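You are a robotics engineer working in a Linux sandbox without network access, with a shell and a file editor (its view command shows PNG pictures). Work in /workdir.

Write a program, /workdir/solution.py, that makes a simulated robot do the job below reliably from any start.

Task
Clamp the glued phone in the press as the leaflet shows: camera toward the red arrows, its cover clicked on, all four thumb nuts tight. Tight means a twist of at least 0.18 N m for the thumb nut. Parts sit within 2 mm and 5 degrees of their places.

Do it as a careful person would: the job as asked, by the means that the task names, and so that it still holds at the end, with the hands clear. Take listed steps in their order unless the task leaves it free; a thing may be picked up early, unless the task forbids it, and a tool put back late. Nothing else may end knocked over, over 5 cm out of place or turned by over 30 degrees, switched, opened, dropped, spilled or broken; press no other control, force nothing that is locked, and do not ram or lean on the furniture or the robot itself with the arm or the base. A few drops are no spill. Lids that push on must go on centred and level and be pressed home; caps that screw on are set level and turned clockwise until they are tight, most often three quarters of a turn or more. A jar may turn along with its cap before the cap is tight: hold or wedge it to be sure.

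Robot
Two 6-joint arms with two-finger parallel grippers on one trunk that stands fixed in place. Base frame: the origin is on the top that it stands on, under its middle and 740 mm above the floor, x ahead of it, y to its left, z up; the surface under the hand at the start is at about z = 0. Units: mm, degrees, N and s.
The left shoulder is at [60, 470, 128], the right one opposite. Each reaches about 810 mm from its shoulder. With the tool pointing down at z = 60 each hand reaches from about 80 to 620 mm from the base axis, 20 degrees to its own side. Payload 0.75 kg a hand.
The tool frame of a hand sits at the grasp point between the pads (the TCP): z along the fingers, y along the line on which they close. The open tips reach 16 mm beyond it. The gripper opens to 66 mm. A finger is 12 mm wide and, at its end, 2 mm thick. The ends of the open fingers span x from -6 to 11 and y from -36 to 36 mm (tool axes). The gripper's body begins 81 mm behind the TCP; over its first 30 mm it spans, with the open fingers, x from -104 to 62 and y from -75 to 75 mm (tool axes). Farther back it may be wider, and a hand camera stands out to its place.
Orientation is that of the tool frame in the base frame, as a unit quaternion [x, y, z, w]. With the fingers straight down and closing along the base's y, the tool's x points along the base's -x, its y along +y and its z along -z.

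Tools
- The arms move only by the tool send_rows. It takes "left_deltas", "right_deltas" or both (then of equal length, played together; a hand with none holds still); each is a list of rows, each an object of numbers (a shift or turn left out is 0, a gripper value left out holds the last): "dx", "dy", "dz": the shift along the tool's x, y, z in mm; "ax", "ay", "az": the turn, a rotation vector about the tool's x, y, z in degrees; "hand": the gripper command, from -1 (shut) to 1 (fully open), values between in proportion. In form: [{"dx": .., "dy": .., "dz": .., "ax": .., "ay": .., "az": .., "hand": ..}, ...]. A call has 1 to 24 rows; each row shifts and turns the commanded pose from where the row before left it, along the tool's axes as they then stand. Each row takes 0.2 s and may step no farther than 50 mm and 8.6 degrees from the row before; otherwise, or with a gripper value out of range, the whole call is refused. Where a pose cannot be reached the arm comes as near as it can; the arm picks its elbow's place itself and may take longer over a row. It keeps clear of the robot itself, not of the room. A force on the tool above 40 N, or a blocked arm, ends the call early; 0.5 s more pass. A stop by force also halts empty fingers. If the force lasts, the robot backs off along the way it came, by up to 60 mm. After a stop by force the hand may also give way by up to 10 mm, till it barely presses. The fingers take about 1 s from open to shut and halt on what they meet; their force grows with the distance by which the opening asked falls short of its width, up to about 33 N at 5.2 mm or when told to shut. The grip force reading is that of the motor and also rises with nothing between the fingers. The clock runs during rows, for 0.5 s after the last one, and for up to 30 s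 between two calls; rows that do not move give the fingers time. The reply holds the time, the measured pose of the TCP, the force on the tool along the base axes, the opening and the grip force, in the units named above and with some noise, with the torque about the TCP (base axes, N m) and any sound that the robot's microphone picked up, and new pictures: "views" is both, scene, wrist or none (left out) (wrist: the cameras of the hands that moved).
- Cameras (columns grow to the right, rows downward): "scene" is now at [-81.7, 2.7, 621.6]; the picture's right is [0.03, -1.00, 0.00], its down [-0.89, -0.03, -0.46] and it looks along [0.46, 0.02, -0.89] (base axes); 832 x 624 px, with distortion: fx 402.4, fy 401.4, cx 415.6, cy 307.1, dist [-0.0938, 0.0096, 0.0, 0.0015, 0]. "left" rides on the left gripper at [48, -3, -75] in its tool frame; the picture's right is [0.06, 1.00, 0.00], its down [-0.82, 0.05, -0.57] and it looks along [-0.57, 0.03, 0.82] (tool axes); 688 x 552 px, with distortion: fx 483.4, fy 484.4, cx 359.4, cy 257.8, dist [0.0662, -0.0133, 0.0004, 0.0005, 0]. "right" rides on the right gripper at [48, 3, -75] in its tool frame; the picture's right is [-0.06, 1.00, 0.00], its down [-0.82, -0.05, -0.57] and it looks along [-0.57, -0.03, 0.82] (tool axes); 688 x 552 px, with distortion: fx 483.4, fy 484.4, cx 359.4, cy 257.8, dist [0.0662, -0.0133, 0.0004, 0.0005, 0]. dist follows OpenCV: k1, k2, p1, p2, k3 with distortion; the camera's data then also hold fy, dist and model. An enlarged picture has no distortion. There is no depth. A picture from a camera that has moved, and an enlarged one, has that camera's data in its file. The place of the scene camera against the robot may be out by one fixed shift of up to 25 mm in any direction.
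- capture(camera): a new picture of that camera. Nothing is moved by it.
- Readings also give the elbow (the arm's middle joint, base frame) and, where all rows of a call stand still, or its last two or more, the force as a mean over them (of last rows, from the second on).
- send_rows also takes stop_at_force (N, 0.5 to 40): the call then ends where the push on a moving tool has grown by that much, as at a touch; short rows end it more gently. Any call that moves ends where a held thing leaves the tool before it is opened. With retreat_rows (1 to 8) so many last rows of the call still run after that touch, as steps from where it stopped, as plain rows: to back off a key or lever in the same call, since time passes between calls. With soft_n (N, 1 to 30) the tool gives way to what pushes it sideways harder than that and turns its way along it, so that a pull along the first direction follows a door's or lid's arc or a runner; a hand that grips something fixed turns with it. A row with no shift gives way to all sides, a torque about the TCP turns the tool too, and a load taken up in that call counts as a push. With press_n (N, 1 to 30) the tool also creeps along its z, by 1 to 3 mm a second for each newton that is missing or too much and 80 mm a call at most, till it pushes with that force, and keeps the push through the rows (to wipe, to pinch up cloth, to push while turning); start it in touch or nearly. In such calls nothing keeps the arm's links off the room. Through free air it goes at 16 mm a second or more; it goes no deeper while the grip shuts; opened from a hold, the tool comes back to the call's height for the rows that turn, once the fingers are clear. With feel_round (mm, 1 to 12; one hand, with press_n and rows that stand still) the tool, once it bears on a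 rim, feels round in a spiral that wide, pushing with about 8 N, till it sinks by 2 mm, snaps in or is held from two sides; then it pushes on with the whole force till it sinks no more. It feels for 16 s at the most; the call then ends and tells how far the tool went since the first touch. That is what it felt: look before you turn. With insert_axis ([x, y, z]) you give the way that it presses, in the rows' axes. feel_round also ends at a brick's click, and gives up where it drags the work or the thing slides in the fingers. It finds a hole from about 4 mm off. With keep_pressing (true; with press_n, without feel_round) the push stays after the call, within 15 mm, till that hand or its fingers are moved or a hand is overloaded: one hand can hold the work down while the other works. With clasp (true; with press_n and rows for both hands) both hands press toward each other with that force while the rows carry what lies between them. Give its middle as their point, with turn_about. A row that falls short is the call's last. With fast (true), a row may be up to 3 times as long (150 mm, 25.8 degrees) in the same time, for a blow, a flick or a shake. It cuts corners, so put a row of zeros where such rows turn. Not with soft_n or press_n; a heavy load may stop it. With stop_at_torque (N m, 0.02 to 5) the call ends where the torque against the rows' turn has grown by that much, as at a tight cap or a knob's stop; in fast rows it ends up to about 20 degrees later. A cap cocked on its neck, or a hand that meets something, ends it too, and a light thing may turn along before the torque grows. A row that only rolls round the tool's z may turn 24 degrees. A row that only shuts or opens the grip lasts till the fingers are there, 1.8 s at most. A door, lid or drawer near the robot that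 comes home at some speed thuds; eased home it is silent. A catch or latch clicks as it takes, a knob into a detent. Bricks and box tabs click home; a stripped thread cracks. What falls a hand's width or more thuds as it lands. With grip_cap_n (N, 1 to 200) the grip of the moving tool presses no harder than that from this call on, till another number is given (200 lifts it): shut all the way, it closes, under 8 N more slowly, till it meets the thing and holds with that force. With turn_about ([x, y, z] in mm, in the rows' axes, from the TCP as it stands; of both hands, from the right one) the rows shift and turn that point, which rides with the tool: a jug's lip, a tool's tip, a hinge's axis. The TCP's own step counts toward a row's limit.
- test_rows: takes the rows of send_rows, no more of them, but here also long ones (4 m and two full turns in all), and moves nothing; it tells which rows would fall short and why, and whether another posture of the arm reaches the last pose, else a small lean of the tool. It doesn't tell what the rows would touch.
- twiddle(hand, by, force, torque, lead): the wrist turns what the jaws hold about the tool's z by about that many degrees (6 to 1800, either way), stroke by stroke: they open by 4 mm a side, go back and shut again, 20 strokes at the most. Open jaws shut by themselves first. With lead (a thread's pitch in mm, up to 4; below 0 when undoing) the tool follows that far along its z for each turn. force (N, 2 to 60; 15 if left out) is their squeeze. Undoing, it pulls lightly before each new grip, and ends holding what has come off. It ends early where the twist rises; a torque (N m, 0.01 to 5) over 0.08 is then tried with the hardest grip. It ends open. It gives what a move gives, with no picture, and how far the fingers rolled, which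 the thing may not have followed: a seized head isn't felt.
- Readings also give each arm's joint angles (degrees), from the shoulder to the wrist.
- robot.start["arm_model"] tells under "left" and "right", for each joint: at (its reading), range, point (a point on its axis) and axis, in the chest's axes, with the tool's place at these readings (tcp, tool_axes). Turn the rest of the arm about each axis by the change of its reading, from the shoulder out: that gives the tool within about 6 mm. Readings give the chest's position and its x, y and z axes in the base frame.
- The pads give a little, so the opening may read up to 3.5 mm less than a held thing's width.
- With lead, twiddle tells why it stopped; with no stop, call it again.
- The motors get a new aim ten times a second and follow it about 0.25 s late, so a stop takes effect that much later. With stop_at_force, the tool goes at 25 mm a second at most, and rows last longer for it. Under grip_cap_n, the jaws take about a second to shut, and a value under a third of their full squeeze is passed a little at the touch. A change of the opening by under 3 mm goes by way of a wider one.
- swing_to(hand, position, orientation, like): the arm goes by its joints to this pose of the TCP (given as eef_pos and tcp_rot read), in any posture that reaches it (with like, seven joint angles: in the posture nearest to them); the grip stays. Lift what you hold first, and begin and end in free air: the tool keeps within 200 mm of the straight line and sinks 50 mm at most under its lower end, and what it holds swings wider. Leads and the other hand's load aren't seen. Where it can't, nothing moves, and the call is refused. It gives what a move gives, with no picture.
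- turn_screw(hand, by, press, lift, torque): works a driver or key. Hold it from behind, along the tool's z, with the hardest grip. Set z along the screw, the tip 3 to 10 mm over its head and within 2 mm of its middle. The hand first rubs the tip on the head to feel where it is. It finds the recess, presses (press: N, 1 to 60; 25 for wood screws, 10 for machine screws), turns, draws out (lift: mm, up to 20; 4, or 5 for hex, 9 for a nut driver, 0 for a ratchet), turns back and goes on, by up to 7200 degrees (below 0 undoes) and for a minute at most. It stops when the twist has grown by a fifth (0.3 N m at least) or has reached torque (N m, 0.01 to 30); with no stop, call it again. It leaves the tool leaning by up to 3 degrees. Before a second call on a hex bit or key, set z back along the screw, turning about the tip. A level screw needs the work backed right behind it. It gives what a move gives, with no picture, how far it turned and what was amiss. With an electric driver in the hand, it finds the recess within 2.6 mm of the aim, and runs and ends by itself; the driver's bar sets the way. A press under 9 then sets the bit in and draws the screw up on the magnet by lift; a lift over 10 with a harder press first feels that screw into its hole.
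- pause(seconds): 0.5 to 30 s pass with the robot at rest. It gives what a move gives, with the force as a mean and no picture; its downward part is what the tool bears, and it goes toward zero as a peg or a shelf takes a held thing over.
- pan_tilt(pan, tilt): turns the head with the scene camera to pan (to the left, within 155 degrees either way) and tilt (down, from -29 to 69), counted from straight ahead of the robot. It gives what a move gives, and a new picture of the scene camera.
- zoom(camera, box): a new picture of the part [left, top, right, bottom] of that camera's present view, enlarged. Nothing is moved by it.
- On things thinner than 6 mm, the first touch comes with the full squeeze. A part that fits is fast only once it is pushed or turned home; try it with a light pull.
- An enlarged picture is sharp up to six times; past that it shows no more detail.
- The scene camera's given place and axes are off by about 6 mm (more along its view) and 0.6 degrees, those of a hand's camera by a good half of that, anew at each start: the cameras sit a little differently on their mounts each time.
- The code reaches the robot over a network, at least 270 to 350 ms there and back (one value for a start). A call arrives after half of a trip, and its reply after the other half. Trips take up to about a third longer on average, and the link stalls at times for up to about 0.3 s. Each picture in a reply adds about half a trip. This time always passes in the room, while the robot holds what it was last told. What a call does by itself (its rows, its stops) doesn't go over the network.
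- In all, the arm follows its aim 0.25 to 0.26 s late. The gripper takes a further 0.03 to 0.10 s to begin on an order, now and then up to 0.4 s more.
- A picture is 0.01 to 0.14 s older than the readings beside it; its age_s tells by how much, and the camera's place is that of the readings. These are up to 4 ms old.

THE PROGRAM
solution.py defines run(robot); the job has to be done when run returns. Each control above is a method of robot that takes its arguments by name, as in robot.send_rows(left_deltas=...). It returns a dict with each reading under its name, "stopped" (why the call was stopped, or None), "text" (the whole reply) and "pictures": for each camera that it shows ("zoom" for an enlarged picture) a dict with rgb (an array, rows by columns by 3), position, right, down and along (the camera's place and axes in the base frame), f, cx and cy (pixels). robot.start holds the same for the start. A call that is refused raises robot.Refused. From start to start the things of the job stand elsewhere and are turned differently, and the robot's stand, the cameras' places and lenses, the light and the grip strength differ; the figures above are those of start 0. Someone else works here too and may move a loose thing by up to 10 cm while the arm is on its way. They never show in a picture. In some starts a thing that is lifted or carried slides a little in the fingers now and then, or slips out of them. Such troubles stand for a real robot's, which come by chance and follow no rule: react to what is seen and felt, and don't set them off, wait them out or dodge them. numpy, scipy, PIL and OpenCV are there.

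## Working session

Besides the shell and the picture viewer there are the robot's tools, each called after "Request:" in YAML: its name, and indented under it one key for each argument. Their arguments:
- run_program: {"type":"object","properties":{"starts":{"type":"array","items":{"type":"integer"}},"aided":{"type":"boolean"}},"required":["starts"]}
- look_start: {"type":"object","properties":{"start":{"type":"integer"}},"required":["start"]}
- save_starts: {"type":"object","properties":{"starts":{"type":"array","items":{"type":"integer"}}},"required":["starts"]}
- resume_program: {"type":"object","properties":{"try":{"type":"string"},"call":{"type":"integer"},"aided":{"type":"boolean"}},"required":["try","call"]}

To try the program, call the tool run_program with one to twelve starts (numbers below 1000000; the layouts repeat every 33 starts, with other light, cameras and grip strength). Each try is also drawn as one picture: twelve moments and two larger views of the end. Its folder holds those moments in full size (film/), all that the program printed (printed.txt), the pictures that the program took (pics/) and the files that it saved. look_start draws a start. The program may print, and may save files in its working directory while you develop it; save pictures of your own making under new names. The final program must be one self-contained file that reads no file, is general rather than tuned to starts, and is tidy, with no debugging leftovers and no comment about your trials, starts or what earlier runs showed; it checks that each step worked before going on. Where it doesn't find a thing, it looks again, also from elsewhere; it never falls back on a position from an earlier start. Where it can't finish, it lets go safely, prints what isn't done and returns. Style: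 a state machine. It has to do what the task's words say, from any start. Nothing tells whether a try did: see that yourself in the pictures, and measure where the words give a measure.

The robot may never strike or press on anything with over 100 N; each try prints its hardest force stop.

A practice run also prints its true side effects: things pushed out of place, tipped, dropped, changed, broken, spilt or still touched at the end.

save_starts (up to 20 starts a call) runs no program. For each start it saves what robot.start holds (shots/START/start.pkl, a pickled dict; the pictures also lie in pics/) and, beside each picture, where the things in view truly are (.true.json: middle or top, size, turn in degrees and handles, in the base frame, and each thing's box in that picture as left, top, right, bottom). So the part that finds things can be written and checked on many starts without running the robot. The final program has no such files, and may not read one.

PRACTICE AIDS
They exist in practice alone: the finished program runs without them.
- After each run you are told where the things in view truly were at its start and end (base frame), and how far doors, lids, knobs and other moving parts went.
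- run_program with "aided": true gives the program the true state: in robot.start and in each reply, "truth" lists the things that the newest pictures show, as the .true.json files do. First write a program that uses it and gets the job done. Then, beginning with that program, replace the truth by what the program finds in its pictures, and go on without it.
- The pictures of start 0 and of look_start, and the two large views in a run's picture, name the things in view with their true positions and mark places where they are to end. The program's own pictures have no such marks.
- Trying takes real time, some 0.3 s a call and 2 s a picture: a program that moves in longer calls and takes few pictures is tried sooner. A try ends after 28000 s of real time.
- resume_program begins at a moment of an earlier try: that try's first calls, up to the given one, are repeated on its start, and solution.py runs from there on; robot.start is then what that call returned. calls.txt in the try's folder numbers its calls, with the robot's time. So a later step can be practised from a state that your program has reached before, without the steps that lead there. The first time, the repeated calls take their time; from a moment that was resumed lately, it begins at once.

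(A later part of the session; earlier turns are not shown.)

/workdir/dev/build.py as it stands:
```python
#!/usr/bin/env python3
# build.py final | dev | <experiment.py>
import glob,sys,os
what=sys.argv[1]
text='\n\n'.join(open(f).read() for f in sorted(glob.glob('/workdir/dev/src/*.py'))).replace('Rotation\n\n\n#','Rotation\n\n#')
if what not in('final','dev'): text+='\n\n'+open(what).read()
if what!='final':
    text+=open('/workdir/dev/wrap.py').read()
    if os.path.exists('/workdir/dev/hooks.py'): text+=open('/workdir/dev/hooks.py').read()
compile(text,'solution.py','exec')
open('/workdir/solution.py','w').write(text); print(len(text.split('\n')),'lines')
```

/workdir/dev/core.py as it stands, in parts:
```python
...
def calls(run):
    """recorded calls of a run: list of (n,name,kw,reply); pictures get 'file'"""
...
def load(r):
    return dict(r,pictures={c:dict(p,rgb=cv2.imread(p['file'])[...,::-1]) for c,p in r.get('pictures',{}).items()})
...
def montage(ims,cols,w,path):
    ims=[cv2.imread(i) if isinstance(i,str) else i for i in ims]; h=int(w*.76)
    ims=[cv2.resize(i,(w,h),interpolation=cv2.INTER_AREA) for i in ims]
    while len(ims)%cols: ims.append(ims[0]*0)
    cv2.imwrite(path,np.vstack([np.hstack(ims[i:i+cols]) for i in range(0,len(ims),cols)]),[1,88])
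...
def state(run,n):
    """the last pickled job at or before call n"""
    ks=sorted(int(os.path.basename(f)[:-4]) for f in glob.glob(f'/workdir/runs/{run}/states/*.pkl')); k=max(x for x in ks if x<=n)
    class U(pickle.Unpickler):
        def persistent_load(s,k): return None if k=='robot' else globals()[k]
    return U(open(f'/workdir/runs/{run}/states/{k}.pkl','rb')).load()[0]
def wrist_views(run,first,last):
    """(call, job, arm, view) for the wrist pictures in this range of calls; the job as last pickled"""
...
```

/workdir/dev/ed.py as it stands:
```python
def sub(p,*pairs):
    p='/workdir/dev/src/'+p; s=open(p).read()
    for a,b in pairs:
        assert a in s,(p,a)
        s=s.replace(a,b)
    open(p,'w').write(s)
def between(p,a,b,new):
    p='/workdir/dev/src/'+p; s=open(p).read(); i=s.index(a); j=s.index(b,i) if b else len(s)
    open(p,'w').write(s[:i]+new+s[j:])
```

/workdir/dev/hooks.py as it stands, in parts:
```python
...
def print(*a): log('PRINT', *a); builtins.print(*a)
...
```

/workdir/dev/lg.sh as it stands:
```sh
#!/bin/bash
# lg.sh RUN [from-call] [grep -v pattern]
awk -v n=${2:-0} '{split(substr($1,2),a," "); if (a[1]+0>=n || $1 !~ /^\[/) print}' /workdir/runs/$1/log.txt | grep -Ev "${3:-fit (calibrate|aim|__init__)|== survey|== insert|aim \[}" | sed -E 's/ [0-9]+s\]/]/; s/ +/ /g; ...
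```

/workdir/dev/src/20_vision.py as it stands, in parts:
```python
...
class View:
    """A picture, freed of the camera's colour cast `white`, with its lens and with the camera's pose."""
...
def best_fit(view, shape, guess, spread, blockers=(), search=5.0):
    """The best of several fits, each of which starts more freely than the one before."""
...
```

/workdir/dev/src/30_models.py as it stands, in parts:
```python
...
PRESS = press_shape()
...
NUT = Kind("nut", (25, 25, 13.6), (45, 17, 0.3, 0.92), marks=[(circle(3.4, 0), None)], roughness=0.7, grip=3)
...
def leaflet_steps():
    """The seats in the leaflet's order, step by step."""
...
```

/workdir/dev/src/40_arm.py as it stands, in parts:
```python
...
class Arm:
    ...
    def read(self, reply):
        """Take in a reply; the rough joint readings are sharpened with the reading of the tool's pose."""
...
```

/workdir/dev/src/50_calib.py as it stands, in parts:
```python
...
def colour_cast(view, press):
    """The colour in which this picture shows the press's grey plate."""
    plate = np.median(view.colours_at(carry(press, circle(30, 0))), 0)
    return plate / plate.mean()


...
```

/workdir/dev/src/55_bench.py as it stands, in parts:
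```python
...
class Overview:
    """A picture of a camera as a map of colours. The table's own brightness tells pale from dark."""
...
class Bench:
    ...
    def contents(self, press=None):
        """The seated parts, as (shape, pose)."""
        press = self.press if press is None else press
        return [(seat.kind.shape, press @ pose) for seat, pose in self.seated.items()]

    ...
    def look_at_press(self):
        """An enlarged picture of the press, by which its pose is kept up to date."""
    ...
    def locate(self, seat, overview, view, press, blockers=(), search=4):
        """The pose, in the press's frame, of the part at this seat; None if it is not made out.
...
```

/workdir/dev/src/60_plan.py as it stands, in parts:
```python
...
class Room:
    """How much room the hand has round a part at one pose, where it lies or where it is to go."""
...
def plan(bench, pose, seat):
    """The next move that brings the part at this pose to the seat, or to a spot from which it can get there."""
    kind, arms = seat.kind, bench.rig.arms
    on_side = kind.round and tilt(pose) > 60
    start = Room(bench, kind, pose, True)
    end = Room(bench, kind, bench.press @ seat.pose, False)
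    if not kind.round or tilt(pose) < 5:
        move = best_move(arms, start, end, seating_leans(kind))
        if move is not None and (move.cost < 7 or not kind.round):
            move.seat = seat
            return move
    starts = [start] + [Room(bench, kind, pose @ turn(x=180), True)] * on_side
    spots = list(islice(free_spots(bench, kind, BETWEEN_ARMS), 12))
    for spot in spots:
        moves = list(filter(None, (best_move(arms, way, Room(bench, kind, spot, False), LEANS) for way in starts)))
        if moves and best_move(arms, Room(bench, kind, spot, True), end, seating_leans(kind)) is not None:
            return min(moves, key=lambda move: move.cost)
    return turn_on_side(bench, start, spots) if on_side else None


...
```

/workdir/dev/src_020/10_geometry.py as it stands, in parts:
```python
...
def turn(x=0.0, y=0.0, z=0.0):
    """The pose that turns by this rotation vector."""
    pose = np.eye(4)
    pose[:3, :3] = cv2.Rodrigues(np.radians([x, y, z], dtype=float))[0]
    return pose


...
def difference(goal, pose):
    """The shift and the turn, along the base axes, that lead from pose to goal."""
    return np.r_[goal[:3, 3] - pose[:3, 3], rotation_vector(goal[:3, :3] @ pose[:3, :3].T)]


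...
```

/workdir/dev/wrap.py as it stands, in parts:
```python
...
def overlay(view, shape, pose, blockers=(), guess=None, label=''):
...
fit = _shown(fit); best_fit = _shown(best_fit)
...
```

```bash
cd /workdir && python3 - <<'E'
exec(open('dev/ed.py').read())
sub('60_plan.py',("starts = [start] + [Room(bench, kind, pose @ turn(x=180), True)] * on_side","starts = [start, Room(bench, kind, pose @ turn(x=180), True)] if on_side else [start]"))
E
cat tmp/t12.py; cat dev/core.py; cat dev/wrap.py; (time python3 tmp/t12.py 15 18 19 21 24 28) 2>&1 | tail -70
```

```text
exec(open('/workdir/dev/core.py').read())
for st in map(int,sys.argv[1:]):
    rig=ShotRig(st); t0=time.time(); b=Bench(rig,rig.P); T=truth(st%33); line=f'{st} press y {rig.P[1,3]}'
    for step in leaflet_steps():
        k=step[0].kind; got=[]
        for t in T:
            if KINDS[t['name']] is not k: continue
            G=tpose(t)[1]
            if t['tilt']>2: G=b.examine(k,G,b.overview)
            got.append(G)
        got.sort(key=lambda p:-p[1,3]); seats=sorted(step,key=lambda s:-s.pose[1,3])
        line+=f'\n  {k.name}:'
        for G,s in zip(got,seats):
            t1=time.time(); m=plan(b,G,s)
            if m is None: line+=f' NONE{G[:2,3].round()}'; continue
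            tool=m.source@m.grasp
            line+=f' {m.arm.side[0]}{"" if m.seat else "R"+str(m.target[:2,3].astype(int))} c{m.cost:.1f} l{tilt(m.grasp):.0f}'+(f' t{tilt(G):.0f}' if tilt(G)>1 else '')+(f' ({time.time()-t1:.0f}s)' if time.time()-t1>1.5 else '')+';'
        for s in step: b.seated[s]=s.pose
        b.survey()
    print(line.replace('\n',''),flush=True); del rig,b
import glob,pickle,json,sys,os,time
_src=sorted(glob.glob('/workdir/dev/src/*.py'))
for _f in _src: exec(compile(open(_f).read(),_f,'exec'))
np.set_printoptions(precision=2,suppress=True,floatmode='fixed',linewidth=200)
class Still:
    class Refused(Exception): pass
    def __init__(s,n): s.start=pickle.load(open(f'/workdir/shots/{n}/start.pkl','rb'))
def truth(n): return json.load(open(f'/workdir/shots/{n}/pics/000_scene.true.json'))['things']
def calls(run):
    """recorded calls of a run: list of (n,name,kw,reply); pictures get 'file'"""
    f=open(f'{run}/calls.pkl','rb'); out=[]
    try:
        while True: out.append(pickle.load(f))
    except Exception: pass
    files=sorted(glob.glob(f'{run}/pics/*.png'),key=lambda p:int(os.path.basename(p).split('_')[0]))
    for n,name,kw,r in out:
        if isinstance(r,dict):
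            for c,p in r.get('pictures',{}).items():
                g=next((x for x in files if x.endswith(f'_{c}.png')),None); p['file']=g
                if g: files.remove(g)
    return out
def load(r):
    return dict(r,pictures={c:dict(p,rgb=cv2.imread(p['file'])[...,::-1]) for c,p in r.get('pictures',{}).items()})
class End(BaseException): pass
class Replay:
    class Refused(Exception): pass
    def __init__(s,run,stop=10**9): s.C=calls(run); s.start=load(s.C[0][3]); s.i=1; s.stop=stop
    def __getattr__(s,name):
        def call(**kw):
            if s.i>=len(s.C) or s.C[s.i][0]>s.stop: raise End()
            n,nm,k,r=s.C[s.i]; s.i+=1; s.n=n
            if nm!=name: print('replay differs at',n,nm,name); raise End()
            if isinstance(r,str): raise s.Refused(r)
            return load(r)
        return call
def montage(ims,cols,w,path):
    ims=[cv2.imread(i) if isinstance(i,str) else i for i in ims]; h=int(w*.76)
    ims=[cv2.resize(i,(w,h),interpolation=cv2.INTER_AREA) for i in ims]
    while len(ims)%cols: ims.append(ims[0]*0)
    cv2.imwrite(path,np.vstack([np.hstack(ims[i:i+cols]) for i in range(0,len(ims),cols)]),[1,88])
def tiles(run):
    c=pickle.load(open(f'{run}/cal.pkl','rb')); C=calls(run); k=max(i for i,e in enumerate(C) if e[1]=='capture' and e[2]['camera']=='scene')
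    return c,View(load(C[k][3])['pictures']['scene'],c['scene']),[View(load(e[3])['pictures']['zoom'],c['scene']) for e in C[k+1:] if e[1]=='zoom' and e[2]['camera']=='scene']
def ortho(views,x0,x1,y0,y1,z,res):
    g=np.dstack([*np.meshgrid(np.arange(x1,x0,-res),np.arange(y1,y0,-res),indexing='ij')]); g=np.dstack([g,np.full(g.shape[:2],z)])
    im=np.zeros(g.shape,np.float32)
    for v in views:
        u=v.pixels(g); m=v.inside(u,2); im[m]=v.sample(u)[m]
    return np.ascontiguousarray(im[...,::-1]).astype(np.uint8)
def M(cal): return np.array([cal.equations(*e)[0] for e in cal.sightings])*cal.SIGHT_SPREAD
def views(run):
    out=[]
    for t,d,a,b in pickle.load(open(f'{run}/views.pkl','rb')):
        v=View.__new__(View); v.__dict__.update(d); v.blurs={}; v.rgb=v.rgb.astype(np.float32); out.append((t,v,a,b))
    return out
def bgr(v,label=''):
    im=np.ascontiguousarray(v.rgb[...,::-1]).astype(np.uint8); cv2.putText(im,label,(4,20),0,.7,(0,255,255),2); return im
_w=open('/workdir/dev/wrap.py').read(); exec(_w[_w.index('def overlay'):_w.index('def _shown')])
KINDS={'green press pad':GREEN_PAD,'glued phone':PHONE,'white phone cover':COVER,'orange press pad':ORANGE_PAD,'press bar':BAR,'stop sleeve':SLEEVE,'buffer ring':RING,'thumb nut':NUT}
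def tpose(t):
    k=KINDS[t['name']]; return k,shift(*t['centre'])@turn(z=0 if k.round else t['yaw']+(0 if k is BAR else 90))
def truetiles(st,run='runs/009_start%d'):
    c,s,T=tiles(run%st); ph=[t for t in truth(st%33) if t['name']=='glued phone'][0]['centre']
    P=shift(310,ph[1]-142,16); W=P@inverse(c['press'])
    for v in [s]+T: v.pose=W@v.pose
    return P,s,T
class TileRig(Rig):
    """scene camera emulated from stored tiles"""
    def __init__(s,st,run='runs/009_start%d'):
        Rig.__init__(s,Still(st%33)); s.P,s.scene,s.T=truetiles(st,run)
    def look(s,points=None):
        if points is None: return s.scene
        l,t,r,b=s.scene.box_round(points); k=832/(r-l); mid=points.mean(0)
        v=View(dict(rgb=np.zeros((624,832,3)),f=s.scene.focal[0]*k,cx=0,cy=0),s.scene.pose); v.centre=np.array([416,312])-v.pixels(mid)
        d=np.dstack([(np.moveaxis(np.indices((624,832)),0,-1)[...,::-1]-v.centre)/v.focal,np.ones((624,832))]); X=carry(v.pose,d*500); best=np.full((624,832),9.)
        for w in [s.scene]+s.T:
            if w is not s.scene and np.abs(w.pixels(mid)-[416,312]).max()>1100: continue
            u=w.pixels(X); m=np.abs((u-[416,312])/[414,310]).max(-1); m=np.where(m<1,m,10) if w is not s.scene else m*0+5
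            k=m<best; v.rgb[k]=w.sample(u)[k]; best[k]=m[k]
        return v
class ShotRig(Rig):
    """scene camera replayed from an x3 run"""
    def __init__(s,st,run='runs/011_start%d'):
        Rig.__init__(s,Still(st%33)); V=views(run%st); s.scene=V[0][1]; s.P=V[0][3]; s.Z=[(a,v) for t,v,a,b in V if t=='z']
        w=colour_cast(s.scene,s.P)
        for t,v,a,b in V: v.rgb/=w
    def look(s,points=None):
        if points is None: return s.scene
        m=points.mean(0); w=np.ptp(s.scene.pixels(points),axis=0).max()
        v=min(s.Z,key=lambda z:np.linalg.norm((z[0]-m)[:2]))[1]; [z[1].blurs.clear() for z in s.Z]; return v
def pic(run,n):
    """file of the first picture taken at or after call n"""
    return next(p['file'] for e in calls('/workdir/runs/'+run) if e[0]>=n and isinstance(e[3],dict) for p in e[3].get('pictures',{}).values())
def state(run,n):
    """the last pickled job at or before call n"""
    ks=sorted(int(os.path.basename(f)[:-4]) for f in glob.glob(f'/workdir/runs/{run}/states/*.pkl')); k=max(x for x in ks if x<=n)
    class U(pickle.Unpickler):
        def persistent_load(s,k): return None if k=='robot' else globals()[k]
    return U(open(f'/workdir/runs/{run}/states/{k}.pkl','rb')).load()[0]
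def wrist_views(run,first,last):
    """(call, job, arm, view) for the wrist pictures in this range of calls; the job as last pickled"""
    for n,name,kw,r in calls('/workdir/runs/'+run):
        if n<first-6 or n>last or not isinstance(r,dict): continue
        if 'left_eef_pos' in r and name not in('capture','zoom'): rd=r
        if n>=first and name=='capture' and kw['camera']!='scene':
            job=state(run,n); arm=job.rig.arms[kw['camera']=='right']; arm.read(rd); p=load(r)['pictures'][arm.side]
            yield n,job,arm,View(p,arm.tool@arm.mount)


# ======== dev only ========
import pickle, os, sys, time, traceback, builtins
np.set_printoptions(precision=2, suppress=True, floatmode='fixed', linewidth=200)
class Dev:
    n = 0; t = 0.0; out = None; rec = None; truth = None; k = 0; dir = '.'
def log(*a):
    builtins.print(f'[{Dev.n} {Dev.t:.0f}s]', *a, file=Dev.out or sys.stdout, flush=True)
class Recorder:
    def __init__(s, robot):
        s._r = robot; s.start = robot.start; s.Refused = robot.Refused
        s._keep('start', {}, robot.start)
    def _keep(s, name, kw, r):
        if Dev.rec is None: return
        q = dict(r) if isinstance(r, dict) else r
        if isinstance(r, dict) and r.get('pictures'):
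            q['pictures'] = {c: {k: v for k, v in p.items() if k != 'rgb'} for c, p in r['pictures'].items()}
        pickle.dump((Dev.n, name, kw, q), Dev.rec); Dev.rec.flush()
    def __getattr__(s, name):
        f = getattr(s._r, name)
        def call(**kw):
            try: r = f(**kw)
            except s.Refused as e:
                log('REFUSED', name, e); s._keep(name, kw, 'refused: ' + str(e)); raise
            Dev.n += 1; Dev.t = r.get('time_s', Dev.t)
            if r.get('truth'): Dev.truth = r['truth']
            if r.get('stopped'): log('STOPPED', name, r['stopped'])
            for line in r.get('text', '').split('\n'):
                if any(w in line for w in ('sound', 'heard', 'click', 'thud', 'crack')): log('SOUND', line)
            s._keep(name, kw, r)
            return r
        return call
def overlay(view, shape, pose, blockers=(), guess=None, label=''):
    im = np.ascontiguousarray(view.rgb[..., ::-1].clip(0, 255)).astype(np.uint8)
    o = Outline(view, shape, pose, blockers)
    if guess is not None:
        for u in Outline(view, shape, guess, blockers, 12).pixels: cv2.circle(im, tuple(int(x * 16) for x in u), 12, (255, 128, 0), -1, cv2.LINE_AA, 4)
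    if len(o.pixels):
        d, g = o.nearest_edges(view, 3)
        for u, a, b in zip(o.pixels, d, g):
            cv2.circle(im, tuple(int(x * 16) for x in u), 14, (0, 255, 0) if abs(a) < 1.2 and b > 8 else (255, 0, 255), -1, cv2.LINE_AA, 4)
    cv2.putText(im, label, (4, 16 if len(label) > 30 else 40), 0, .55 if len(label) > 30 else 1.4, (0, 255, 255), 1 if len(label) > 30 else 3, cv2.LINE_AA)
    return im
def _shown(f):
    def g(view, shape, guess, spread, blockers=(), *a, **k):
        pose, share = f(view, shape, guess, spread, blockers, *a, **k)
        who = sys._getframe(1).f_code.co_name
        if Dev.dir and who not in ('examine', 'sight', 'best_fit'):
            Dev.k += 1
            os.makedirs(Dev.dir + '/dbg', exist_ok=True)
            cv2.imwrite(f'{Dev.dir}/dbg/{Dev.n:04d}_{Dev.k}_{who}.jpg', overlay(view, shape, pose, blockers, guess, f'{Dev.n} {who} {share:.2f} d={difference(pose, guess)}'), [1, 80])
            log('     fit', who, f'{share:.2f}', difference(pose, guess))
        return pose, share
    return g
fit = _shown(fit); best_fit = _shown(best_fit)
_run = run
def run(robot):
    Dev.out = open('log.txt', 'w'); Dev.rec = open('calls.pkl', 'wb')
    t = time.process_time()
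    try: _run(Recorder(robot))
    except Exception:
        log(traceback.format_exc()); builtins.print(traceback.format_exc()[-600:])
    log('cpu', round(time.process_time() - t))
def M(cal): return np.array([cal.equations(*e)[0] for e in cal.sightings])*cal.SIGHT_SPREAD
15 press y 25.0  green pad: l c1.1 l0;  phone: l c1.1 l0;  cover: l c1.1 l0;  orange pad: l c1.3 l0 t10;  sleeve: l c3.8 l12; rR[120 -80] c6.7 l45 t89; r c2.2 l0; r c1.6 l0;  bar: r c2.7 l12; r c1.5 l0;  ring: l c1.8 l12; l c0.4 l0; r c0.7 l0; r c0.1 l0;  nut: l c0.2 l0; rR[150  20] c0.0 l0;
18 press y 25.0  green pad: l c1.1 l0;  phone: l c1.1 l0;  cover: l c1.1 l0;  orange pad: l c1.2 l0;  sleeve: l c1.7 l0; l c1.7 l0; r c2.9 l12; r c1.6 l0;  bar: r c2.7 l12; r c1.8 l0;  ring: l c2.2 l12; rR[150   0] c1.1 l0 t25; r c0.8 l0; r c0.3 l0;  nut: r c2.8 l12; rR[150   0] c0.0 l0;
19 press y 25.0  green pad: l c1.1 l0;  phone: l c1.1 l0;  cover: l c1.1 l0;  orange pad: l c1.0 l0;  sleeve: l c1.8 l0; l c2.3 l0; r c2.2 l0; r c2.1 l0;  bar: r c2.7 l12; r c1.5 l0;  ring: l c0.9 l0; rR[150  10] c1.8 l12; r c0.6 l0; r c1.7 l12;  nut: l c1.5 l12; rR[150  10] c0.1 l0;
21 press y 75.0  green pad: l c0.9 l0;  phone: l c0.9 l0;  cover: l c0.9 l0;  orange pad: l c1.0 l0;  sleeve: l c1.6 l0; rR[160 -30] c0.3 l0; r c3.4 l12; rR[160 -30] c2.9 l24;  bar: r c5.4 l24; r c2.9 l12;  ring: l c0.1 l0; lR[150 -40] c1.9 l12 t31; r c1.9 l12; r c0.9 l0;  nut: rR[150 -40] c0.8 l0; rR[150 -40] c0.0 l0;
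24 press y 25.0  green pad: l c1.1 l0;  phone: l c1.1 l0;  cover: l c1.1 l0;  orange pad: l c1.6 l0 t12;  sleeve: lR[130   0] c7.8 l90 t89; l c5.0 l12; r c2.2 l0; r c1.7 l0;  bar: r c2.6 l12; r c1.4 l0;  ring: l c1.7 l0; l c2.2 l12; r c1.7 l12; r c0.1 l0;  nut: l c1.2 l0; l c1.2 l0;
28 press y 25.0  green pad: l c1.1 l0;  phone: l c1.1 l0;  cover: l c1.1 l0;  orange pad: l c1.0 l0;  sleeve: l c2.4 l0; l c3.6 l12; r c2.2 l0; r c1.6 l0;  bar: r c2.7 l12; r c1.5 l0;  ring: l c0.1 l0; rR[130 -10] c1.3 l0; r c0.6 l0; r c1.7 l12;  nut: rR[130 -20] c0.6 l0 t22; rR[130 -20] c0.0 l0;

real	0m36.676s
user	0m32.902s
sys	0m2.297s
```

```bash
cd /workdir && ls runs | tail -30; for r in 020_start0 020_start5 020_start12 019_start2; do echo $r; ls runs/$r/states | sort -n | tail -5 | tr '\n' ' '; echo; tail -5 runs/$r/log.txt | cut -c1-200; done; cat dev/ed.py
```

```text
009_start6
010_start10
011_start10
011_start11
011_start12
011_start15
011_start18
011_start19
011_start21
011_start24
011_start28
011_start4
011_start5
011_start7
012_start0
013_start0
014_start0
015_start0
016_start0
016_start10
016_start12
017_start0
017_start12
017_start2
018_start2
019_start2
020_start0
020_start10
020_start12
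020_start5
020_start0
410.pkl 414.pkl 418.pkl 422.pkl 426.pkl 
[426 802s] == give_up 
[426 802s] == recover 
[426 802s] == finish 
[426 802s] PRINT Not done: nut not in place, nut not in place, nut not in place, nut not in place, nut not tight, nut not tight, nut not tight, nut not tight.
[426 802s] cpu 137
020_start5
804.pkl 808.pkl 812.pkl 816.pkl 820.pkl 
[820 1551s] == give_up 
[820 1551s] == recover 
[820 1551s] == finish 
[820 1551s] PRINT Not done: nut not in place, nut not in place, nut not in place, nut not in place, nut not tight, nut not tight, nut not tight, nut not tight.
[820 1551s] cpu 189
020_start12
450.pkl 454.pkl 458.pkl 462.pkl 466.pkl 
[466 843s] == give_up 
[466 843s] == recover 
[466 843s] == finish 
[466 843s] PRINT Not done: nut not in place, nut not in place, nut not in place, nut not in place, nut not tight, nut not tight, nut not tight, nut not tight.
[466 843s] cpu 134
019_start2
384.pkl 403.pkl 
[467 871s] step 7 mz [0.32, 0.18, 0.72] w 21.8 grip 31.1 q-aim [-0.32  1.12  0.70  0.08 -0.43  2.50] q6 142.5 left_mean force: [2.19, -4.58, 0.39] 
[468 873s]    set_opening 38 -> 37.9
[469 873s] open tip in seat [  0.15   1.28 -13.82] tilt [-0.84 -0.59] TRUE [275.0, 75.0, 66.0] yaw 61.0 tilt 0
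[471 874s] up tip in seat [-1.20  3.22 14.91] tilt [-1.91 -1.17] TRUE [275.0, 75.0, 66.0] yaw 61.0 tilt 0
[471 874s] cpu 4
def sub(p,*pairs):
    p='/workdir/dev/src/'+p; s=open(p).read()
    for a,b in pairs:
        assert a in s,(p,a)
        s=s.replace(a,b)
    open(p,'w').write(s)
def between(p,a,b,new):
    p='/workdir/dev/src/'+p; s=open(p).read(); i=s.index(a); j=s.index(b,i) if b else len(s)
    open(p,'w').write(s[:i]+new+s[j:])
```

```bash
cd /workdir && (time python3 tmp/t12.py 4 5 7 10 11 12) 2>&1 | tail -12
```

```text
4 press y -25.0  green pad: l c2.0 l0;  phone: l c1.9 l0;  cover: l c1.9 l0;  orange pad: l c2.4 l0;  sleeve: r c2.5 l0; r c3.8 l12; r c3.3 l12; rR[140 -20] c4.0 l35;  bar: r c1.4 l0; r c0.8 l0;  ring: lR[140 -20] c0.8 l0 t21; l c1.9 l12; r c0.3 l0; r c0.1 l0;  nut: r c1.0 l0; rR[130 -10] c4.1 l35;
5 press y 25.0  green pad: l c1.1 l0;  phone: l c1.1 l0;  cover: l c1.1 l0;  orange pad: l c1.1 l0;  sleeve: l c1.6 l0; l c3.6 l12; rR[160 100] c7.9 l45 t89; rR[150   0] c2.9 l24;  bar: r c2.7 l12; r c1.5 l0;  ring: l c2.3 l12; rR[150   0] c1.5 l0; r c0.6 l0; r c0.2 l0;  nut: l c0.6 l0; rR[140   0] c0.0 l0;
7 press y 25.0  green pad: l c1.1 l0;  phone: l c1.1 l0;  cover: l c1.1 l0;  orange pad: l c1.0 l0 t5;  sleeve: l c3.5 l12; rR[160   0] c0.0 l0; r c2.2 l0; r c1.6 l0;  bar: r c2.7 l12; r c1.5 l0;  ring: l c2.0 l12; rR[150   0] c2.0 l12; r c0.9 l0; r c0.1 l0;  nut: l c0.0 l0; l c2.1 l12;
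10 press y 25.0  green pad: l c1.1 l0;  phone: l c1.1 l0;  cover: l c1.1 l0;  orange pad: l c1.2 l0 t10;  sleeve: l c1.6 l0; l c3.2 l0; r c2.2 l0; r c1.6 l0;  bar: r c8.9 l12; r c1.5 l0;  ring: l c0.1 l0; l c3.5 l12; r c0.9 l0; r c1.1 l0;  nut: r c3.0 l12; rR[150   0] c0.6 l0 t26;
11 press y 25.0  green pad: l c1.1 l0;  phone: l c1.1 l0;  cover: l c1.1 l0;  orange pad: l c5.2 l0;  sleeve: l c1.6 l0; l c1.6 l0; r c2.2 l0; r c1.6 l0;  bar: r c2.7 l12; r c1.5 l0;  ring: l c0.7 l0; l c1.2 l0; r c1.7 l12; r c0.1 l0;  nut: r c3.7 l12; l c2.4 l12;
12 press y 75.0  green pad: l c0.9 l0;  phone: l c0.9 l0;  cover: l c0.9 l0;  orange pad: l c0.9 l0 t9;  sleeve: l c1.6 l0; rR[160   0] c2.2 l12; r c3.4 l12; r c2.4 l0;  bar: r c4.0 l24; r c2.8 l12;  ring: l c0.3 l0; rR[150   0] c1.1 l0; rR[150   0] c1.0 l0 t24; r c0.8 l0;  nut: l c1.5 l0; rR[150  10] c0.1 l0;

real	0m42.088s
user	0m36.196s
sys	0m2.200s
```

```bash
cd /workdir && cat > tmp/t13.py <<'E'
exec(open('/workdir/dev/core.py').read())
# nut locate offline
def fix(job):
    job.rig.white=np.ones(3)
    for a in job.rig.arms: a.white=np.ones(3)
    return job
class Cam:
    def __init__(s,v): s.v=v
    def look(s,p=None): return s.v
ims=[]
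for run,first,last in (('019_start2',384,480),('020_start0',385,400),('020_start12',425,446),('020_start5',780,800)):
    C=calls('/workdir/runs/'+run)
    print(run,[(n,name,kw.get('camera')) for n,name,kw,r in C if first<=n<=last and name in('capture','zoom')])
E
python3 tmp/t13.py; dev/lg.sh 020_start0 370 'fit ' | head -60
```

```text
019_start2 [(384, 'zoom', 'scene'), (386, 'capture', 'scene'), (387, 'zoom', 'scene'), (389, 'capture', 'left'), (398, 'capture', 'left'), (404, 'capture', 'left'), (406, 'capture', 'left'), (408, 'capture', 'left'), (411, 'capture', 'left'), (417, 'capture', 'left'), (423, 'capture', 'left'), (429, 'capture', 'left'), (435, 'capture', 'left'), (441, 'capture', 'left'), (447, 'capture', 'left'), (453, 'capture', 'left'), (461, 'capture', 'left'), (465, 'capture', 'left'), (469, 'capture', 'left'), (471, 'capture', 'left')]
020_start0 [(399, 'zoom', 'scene'), (400, 'capture', 'scene')]
020_start12 [(430, 'capture', 'left'), (432, 'capture', 'left'), (443, 'zoom', 'scene'), (444, 'capture', 'scene'), (445, 'zoom', 'scene'), (446, 'capture', 'scene')]
020_start5 [(785, 'capture', 'left'), (789, 'capture', 'left'), (793, 'zoom', 'scene'), (794, 'capture', 'scene'), (795, 'zoom', 'scene'), (796, 'capture', 'scene'), (797, 'zoom', 'scene'), (798, 'capture', 'scene'), (799, 'zoom', 'scene'), (800, 'capture', 'scene')]
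[370] edge [-0.28 0.64 -0.07 0.05] tilt [0.06 -0.11] {'down': np.True_}
[370] settle [-0.28 0.64 -1.57 0.05]
[371] edge [0.32 0.19 -1.83 0.08] tilt [0.04 -0.14] w0
[371] lower True at [-35.05 47.81 55.31]
[372] roll_to (-160.0,) twist -0.08 w 22.7 lag -0.50 tip [276.80 20.12 60.49]
[373] look_in_hand True [0.52 -0.42 -6.88 0.35 -0.14 0.02] w 22.7 est [276.31 19.48 71.06] TRUE [275.0, 23.0, 72.0] yaw 166.0 tilt 0
[373] sight_seat off [-0.29 -0.20 0.47 -0.00 0.00 156.96] part in seat [-0.16 0.77 4.80 1.04 -0.25 -0.00]
[373] sits True
[373] == screw_on nut left from [109.43 3.62 6.52] t0 to [276.76 18.91 65.80] lean 0 cost 0.2 seat
[374] roll_to (130.0, 0) twist 0.09 w 23.4 lag 0.39 tip [276.31 19.29 59.32]
[374] == tighten nut left from [109.43 3.62 6.52] t0 to [276.76 18.91 65.80] lean 0 cost 0.2 seat
[375] roll_to (-160.0, 36) twist 0.0 w 36.3 lag -0.46 tip [277.31 18.93 58.81]
[376] roll_to (130.0, 0) twist 0.03 w 24.9 lag 0.10 tip [277.48 19.06 57.64]
[377] roll_to (-160.0, 36) twist -0.04 w 35.7 lag -0.29 tip [277.57 18.83 57.49]
[378] roll_to (130.0, 0) twist 0.09 w 23.5 lag 0.53 tip [277.18 19.09 56.90]
[379] roll_to (-160.0, 36) twist -0.09 w 35.4 lag -0.07 tip [277.18 18.39 56.86]
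[380] roll_to (130.0, 0) twist 0.0 w 23.4 lag 0.49 tip [277.53 18.94 56.37]
[381] roll_to (-160.0, 36) twist -0.03 w 36.5 lag -0.15 tip [277.24 19.55 56.07]
[382] roll_to (130.0, 0) twist 0.1 w 25.0 lag 0.52 tip [276.80 19.05 55.53]
[383] roll_to (-160.0, 36) twist -0.03 w 36.1 lag -0.30 tip [276.97 18.98 55.50]
[384] roll_to (130.0, 0) twist 0.06 w 23.4 lag 0.20 tip [277.23 19.07 55.21]
[385] roll_to (-160.0, 36) twist -0.01 w 35.6 lag -0.40 tip [277.28 19.31 55.22]
[386] roll_to (130.0, 0) twist 0.09 w 23.3 lag 0.50 tip [276.83 19.13 54.78]
[387] roll_to (-160.0, 36) twist 0.02 w 36.6 lag -0.12 tip [277.14 19.39 54.69]
[388] roll_to (130.0, 0) twist 0.21 w 21.2 lag 1.08 tip [286.67 18.98 55.30]
[389] set_opening 0 -> 20.6
[390] roll_to (np.float64(132.5),) twist 0.26 w 20.2 lag 1.31 tip [286.46 18.79 55.26]
[391] roll_to (np.float64(135.0),) twist 0.12 w 19.1 lag 0.81 tip [286.40 18.43 55.40]
[392] roll_to (-160.0, 36) twist -0.07 w 36.3 lag -0.30 tip [277.90 19.23 54.50]
[393] STOPPED send_rows stopped in row 11 (left hand): the held thing left the tool; the commanded pose is now the measured one
[393] PRINT Setback in tighten: the left arm stopped: stopped in row 11 (left hand): the held thing left the tool; the commanded pose is now the measured one.
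[393] == recover nut left from [109.43 3.62 6.52] t0 to [276.76 18.91 65.80] lean 0 cost 0.2 seat
[394] set_opening 36 -> 36.2
[395] == survey nut left from [109.43 3.62 6.52] t0 to [276.76 18.91 65.80] lean 0 cost 0.2 seat
[402] PRINT Setback in survey: the press is not to be seen.
[402] == recover 
[402] == survey 
[406] PRINT Setback in survey: the press is not to be seen.
[406] == recover 
[406] == survey 
[410] PRINT Setback in survey: the press is not to be seen.
[410] == recover 
[410] == survey 
[414] PRINT Setback in survey: the press is not to be seen.
[414] == recover 
[414] == survey 
[418] PRINT Setback in survey: the press is not to be seen.
[418] == recover 
[418] == survey 
[422] PRINT Setback in survey: the press is not to be seen.
[422] == recover 
[422] == survey 
[426] PRINT Setback in survey: the press is not to be seen.
[426] == give_up 
[426] == recover 
[426] == finish 
[426] PRINT Not done: nut not in place, nut not in place, nut not in place, nut not in place, nut not tight, nut not tight, nut not tight, nut not tight.
[426] cpu 137
```

```bash
cd /workdir && cat > tmp/t13.py <<'E'
exec(open('/workdir/dev/core.py').read())
class Cam:
    def __init__(s,v): s.v=v
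    def look(s,p=None): return s.v
ims=[]
def nutseat(job): return [s for s in job.steps[-1]]
for run,n in (('020_start0',399),('020_start12',443),('020_start5',793)):
    C={e[0]:e for e in calls('/workdir/runs/'+run)}
    job=state(run,n); b=job.bench
    v=View(load(C[n][3])['pictures']['zoom'],job.rig.scene.pose)
    w=colour_cast(v,b.press)
    press,share=best_fit(v,PRESS,b.press,[3,3,0,0,0,1],b.contents(),4)
    print(run,'press',share,difference(press,b.press), len(b.seated))
    ims.append(overlay(v,PRESS,press,b.contents(),None,f'{run} {share:.2f}'))
    ov=Overview(Cam(View(load(C[n+1][3])['pictures']['scene'],job.rig.scene.pose)))
    seats=leaflet_steps()[-1]
    for s in seats:
        p=b.locate(s,ov,v,press); print('  nut',s.pose[:2,3],None if p is None else difference(p,s.pose))
for n,job,arm,v in wrist_views('019_start2',469,472):
    b=job.bench; ov=Overview(Cam(v))
    press,share=fit(v,PRESS,b.press,[0.7,0.7,0.5,0.05,0.05,0.1],[arm.fingers]+b.contents(),slack=2)
    s=leaflet_steps()[-1][0]
    p=b.locate(s,ov,v,press,[arm.fingers]); print(n,share,None if p is None else difference(p,s.pose))
    ims.append(overlay(v,NUT.shape,press@(s.pose if p is None else p),[arm.fingers],None,f'{n}'))
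montage(ims,3,640,'tmp/m.jpg')
E
python3 tmp/t13.py
```

```text
020_start0 press 0.1015625 [ 1.24 -0.08  0.00  0.00  0.00  0.44] 14
  nut [-35.00  48.00] None
  nut [ 35.00 -48.00] None
  nut [35.00 48.00] None
  nut [-35.00 -48.00] None
020_start12 press 0.3 [-3.78  2.31 -0.00  0.00 -0.00 -3.02] 14
  nut [-35.00  48.00] None
  nut [ 35.00 -48.00] None
  nut [35.00 48.00] None
  nut [-35.00 -48.00] None
020_start5 press 0.1978021978021978 [-4.79  0.89 -0.00  0.00 -0.00 -0.49] 14
  nut [-35.00  48.00] None
  nut [ 35.00 -48.00] None
  nut [35.00 48.00] None
  nut [-35.00 -48.00] None
469 0.5777777777777777 [ 0.56 -0.09 -0.19  0.00  0.00 -0.00]
471 0.75 [ 0.47  0.19 -0.37  0.00  0.00 -0.00]
```

View /workdir/tmp/m.jpg

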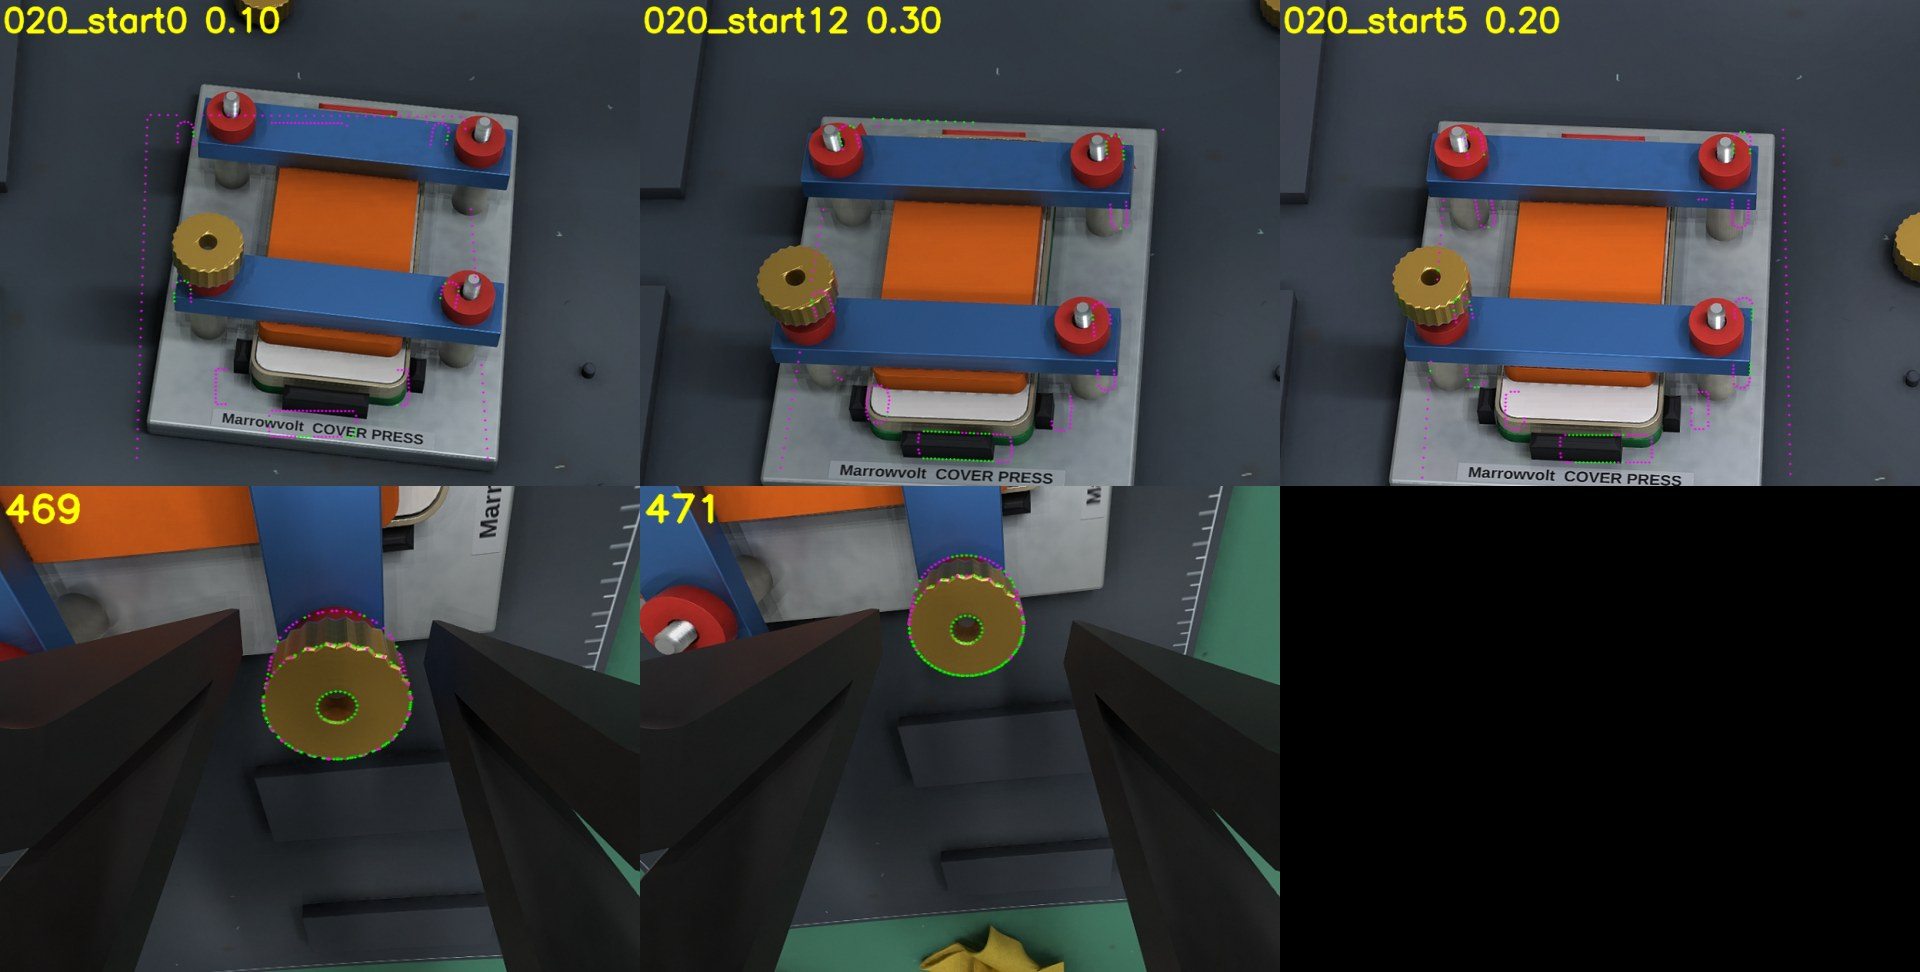

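```bash
cd /workdir && cat > tmp/t14.py <<'E'
exec(open('/workdir/dev/core.py').read())
class Cam:
    def __init__(s,v): s.v=v
    def look(s,p=None): return s.v
ims=[]
for run,n in (('020_start0',399),('020_start12',443),('020_start5',793)):
    C={e[0]:e for e in calls('/workdir/runs/'+run)}
    job=state(run,n); b=job.bench
    v=View(load(C[n][3])['pictures']['zoom'],job.rig.scene.pose)
    job.rig.look=lambda p=None: v
    p0=b.press; t=time.time()
    try: b.look_at_press()
    except Setback as e: print(e)
    press=b.press
    print(run,difference(press,p0),time.time()-t)
    ims.append(overlay(v,PRESS,press,b.contents(),None,f'{run}'))
    ov=Overview(Cam(View(load(C[n+1][3])['pictures']['scene'],job.rig.scene.pose)))
    seats=leaflet_steps()[-1]
    for s in seats:
        p=b.locate(s,ov,v,press); print('  nut',s.pose[:2,3],None if p is None else difference(p,s.pose))
montage(ims,3,640,'tmp/m.jpg')
E
python3 tmp/t14.py
```

```text
020_start0 [  9.90 -12.93   0.00   0.00  -0.00  -6.28] 13.315727949142456
  nut [-35.00  48.00] [-0.16 -0.12  0.32  0.00 -0.00  0.00]
  nut [ 35.00 -48.00] None
  nut [35.00 48.00] None
  nut [-35.00 -48.00] None
020_start12 [-3.46  8.44  0.00  0.00 -0.00 -3.05] 13.60935115814209
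  nut [-35.00  48.00] [-0.21 -0.06  6.03  0.00 -0.00 -0.00]
  nut [ 35.00 -48.00] None
  nut [35.00 48.00] None
  nut [-35.00 -48.00] None
020_start5 [-4.62  8.30 -0.00 -0.00  0.00 -3.33] 13.291443586349487
  nut [-35.00  48.00] [-0.18 -0.10  5.89  0.00 -0.00  0.00]
  nut [ 35.00 -48.00] None
  nut [35.00 48.00] None
  nut [-35.00 -48.00] None
```

```bash
cd /workdir && python3 dev/build.py dev && df -h /workdir | tail -1
```

```text
1972 lines
/dev/vda        252G  6.9G   75G   9% /
```

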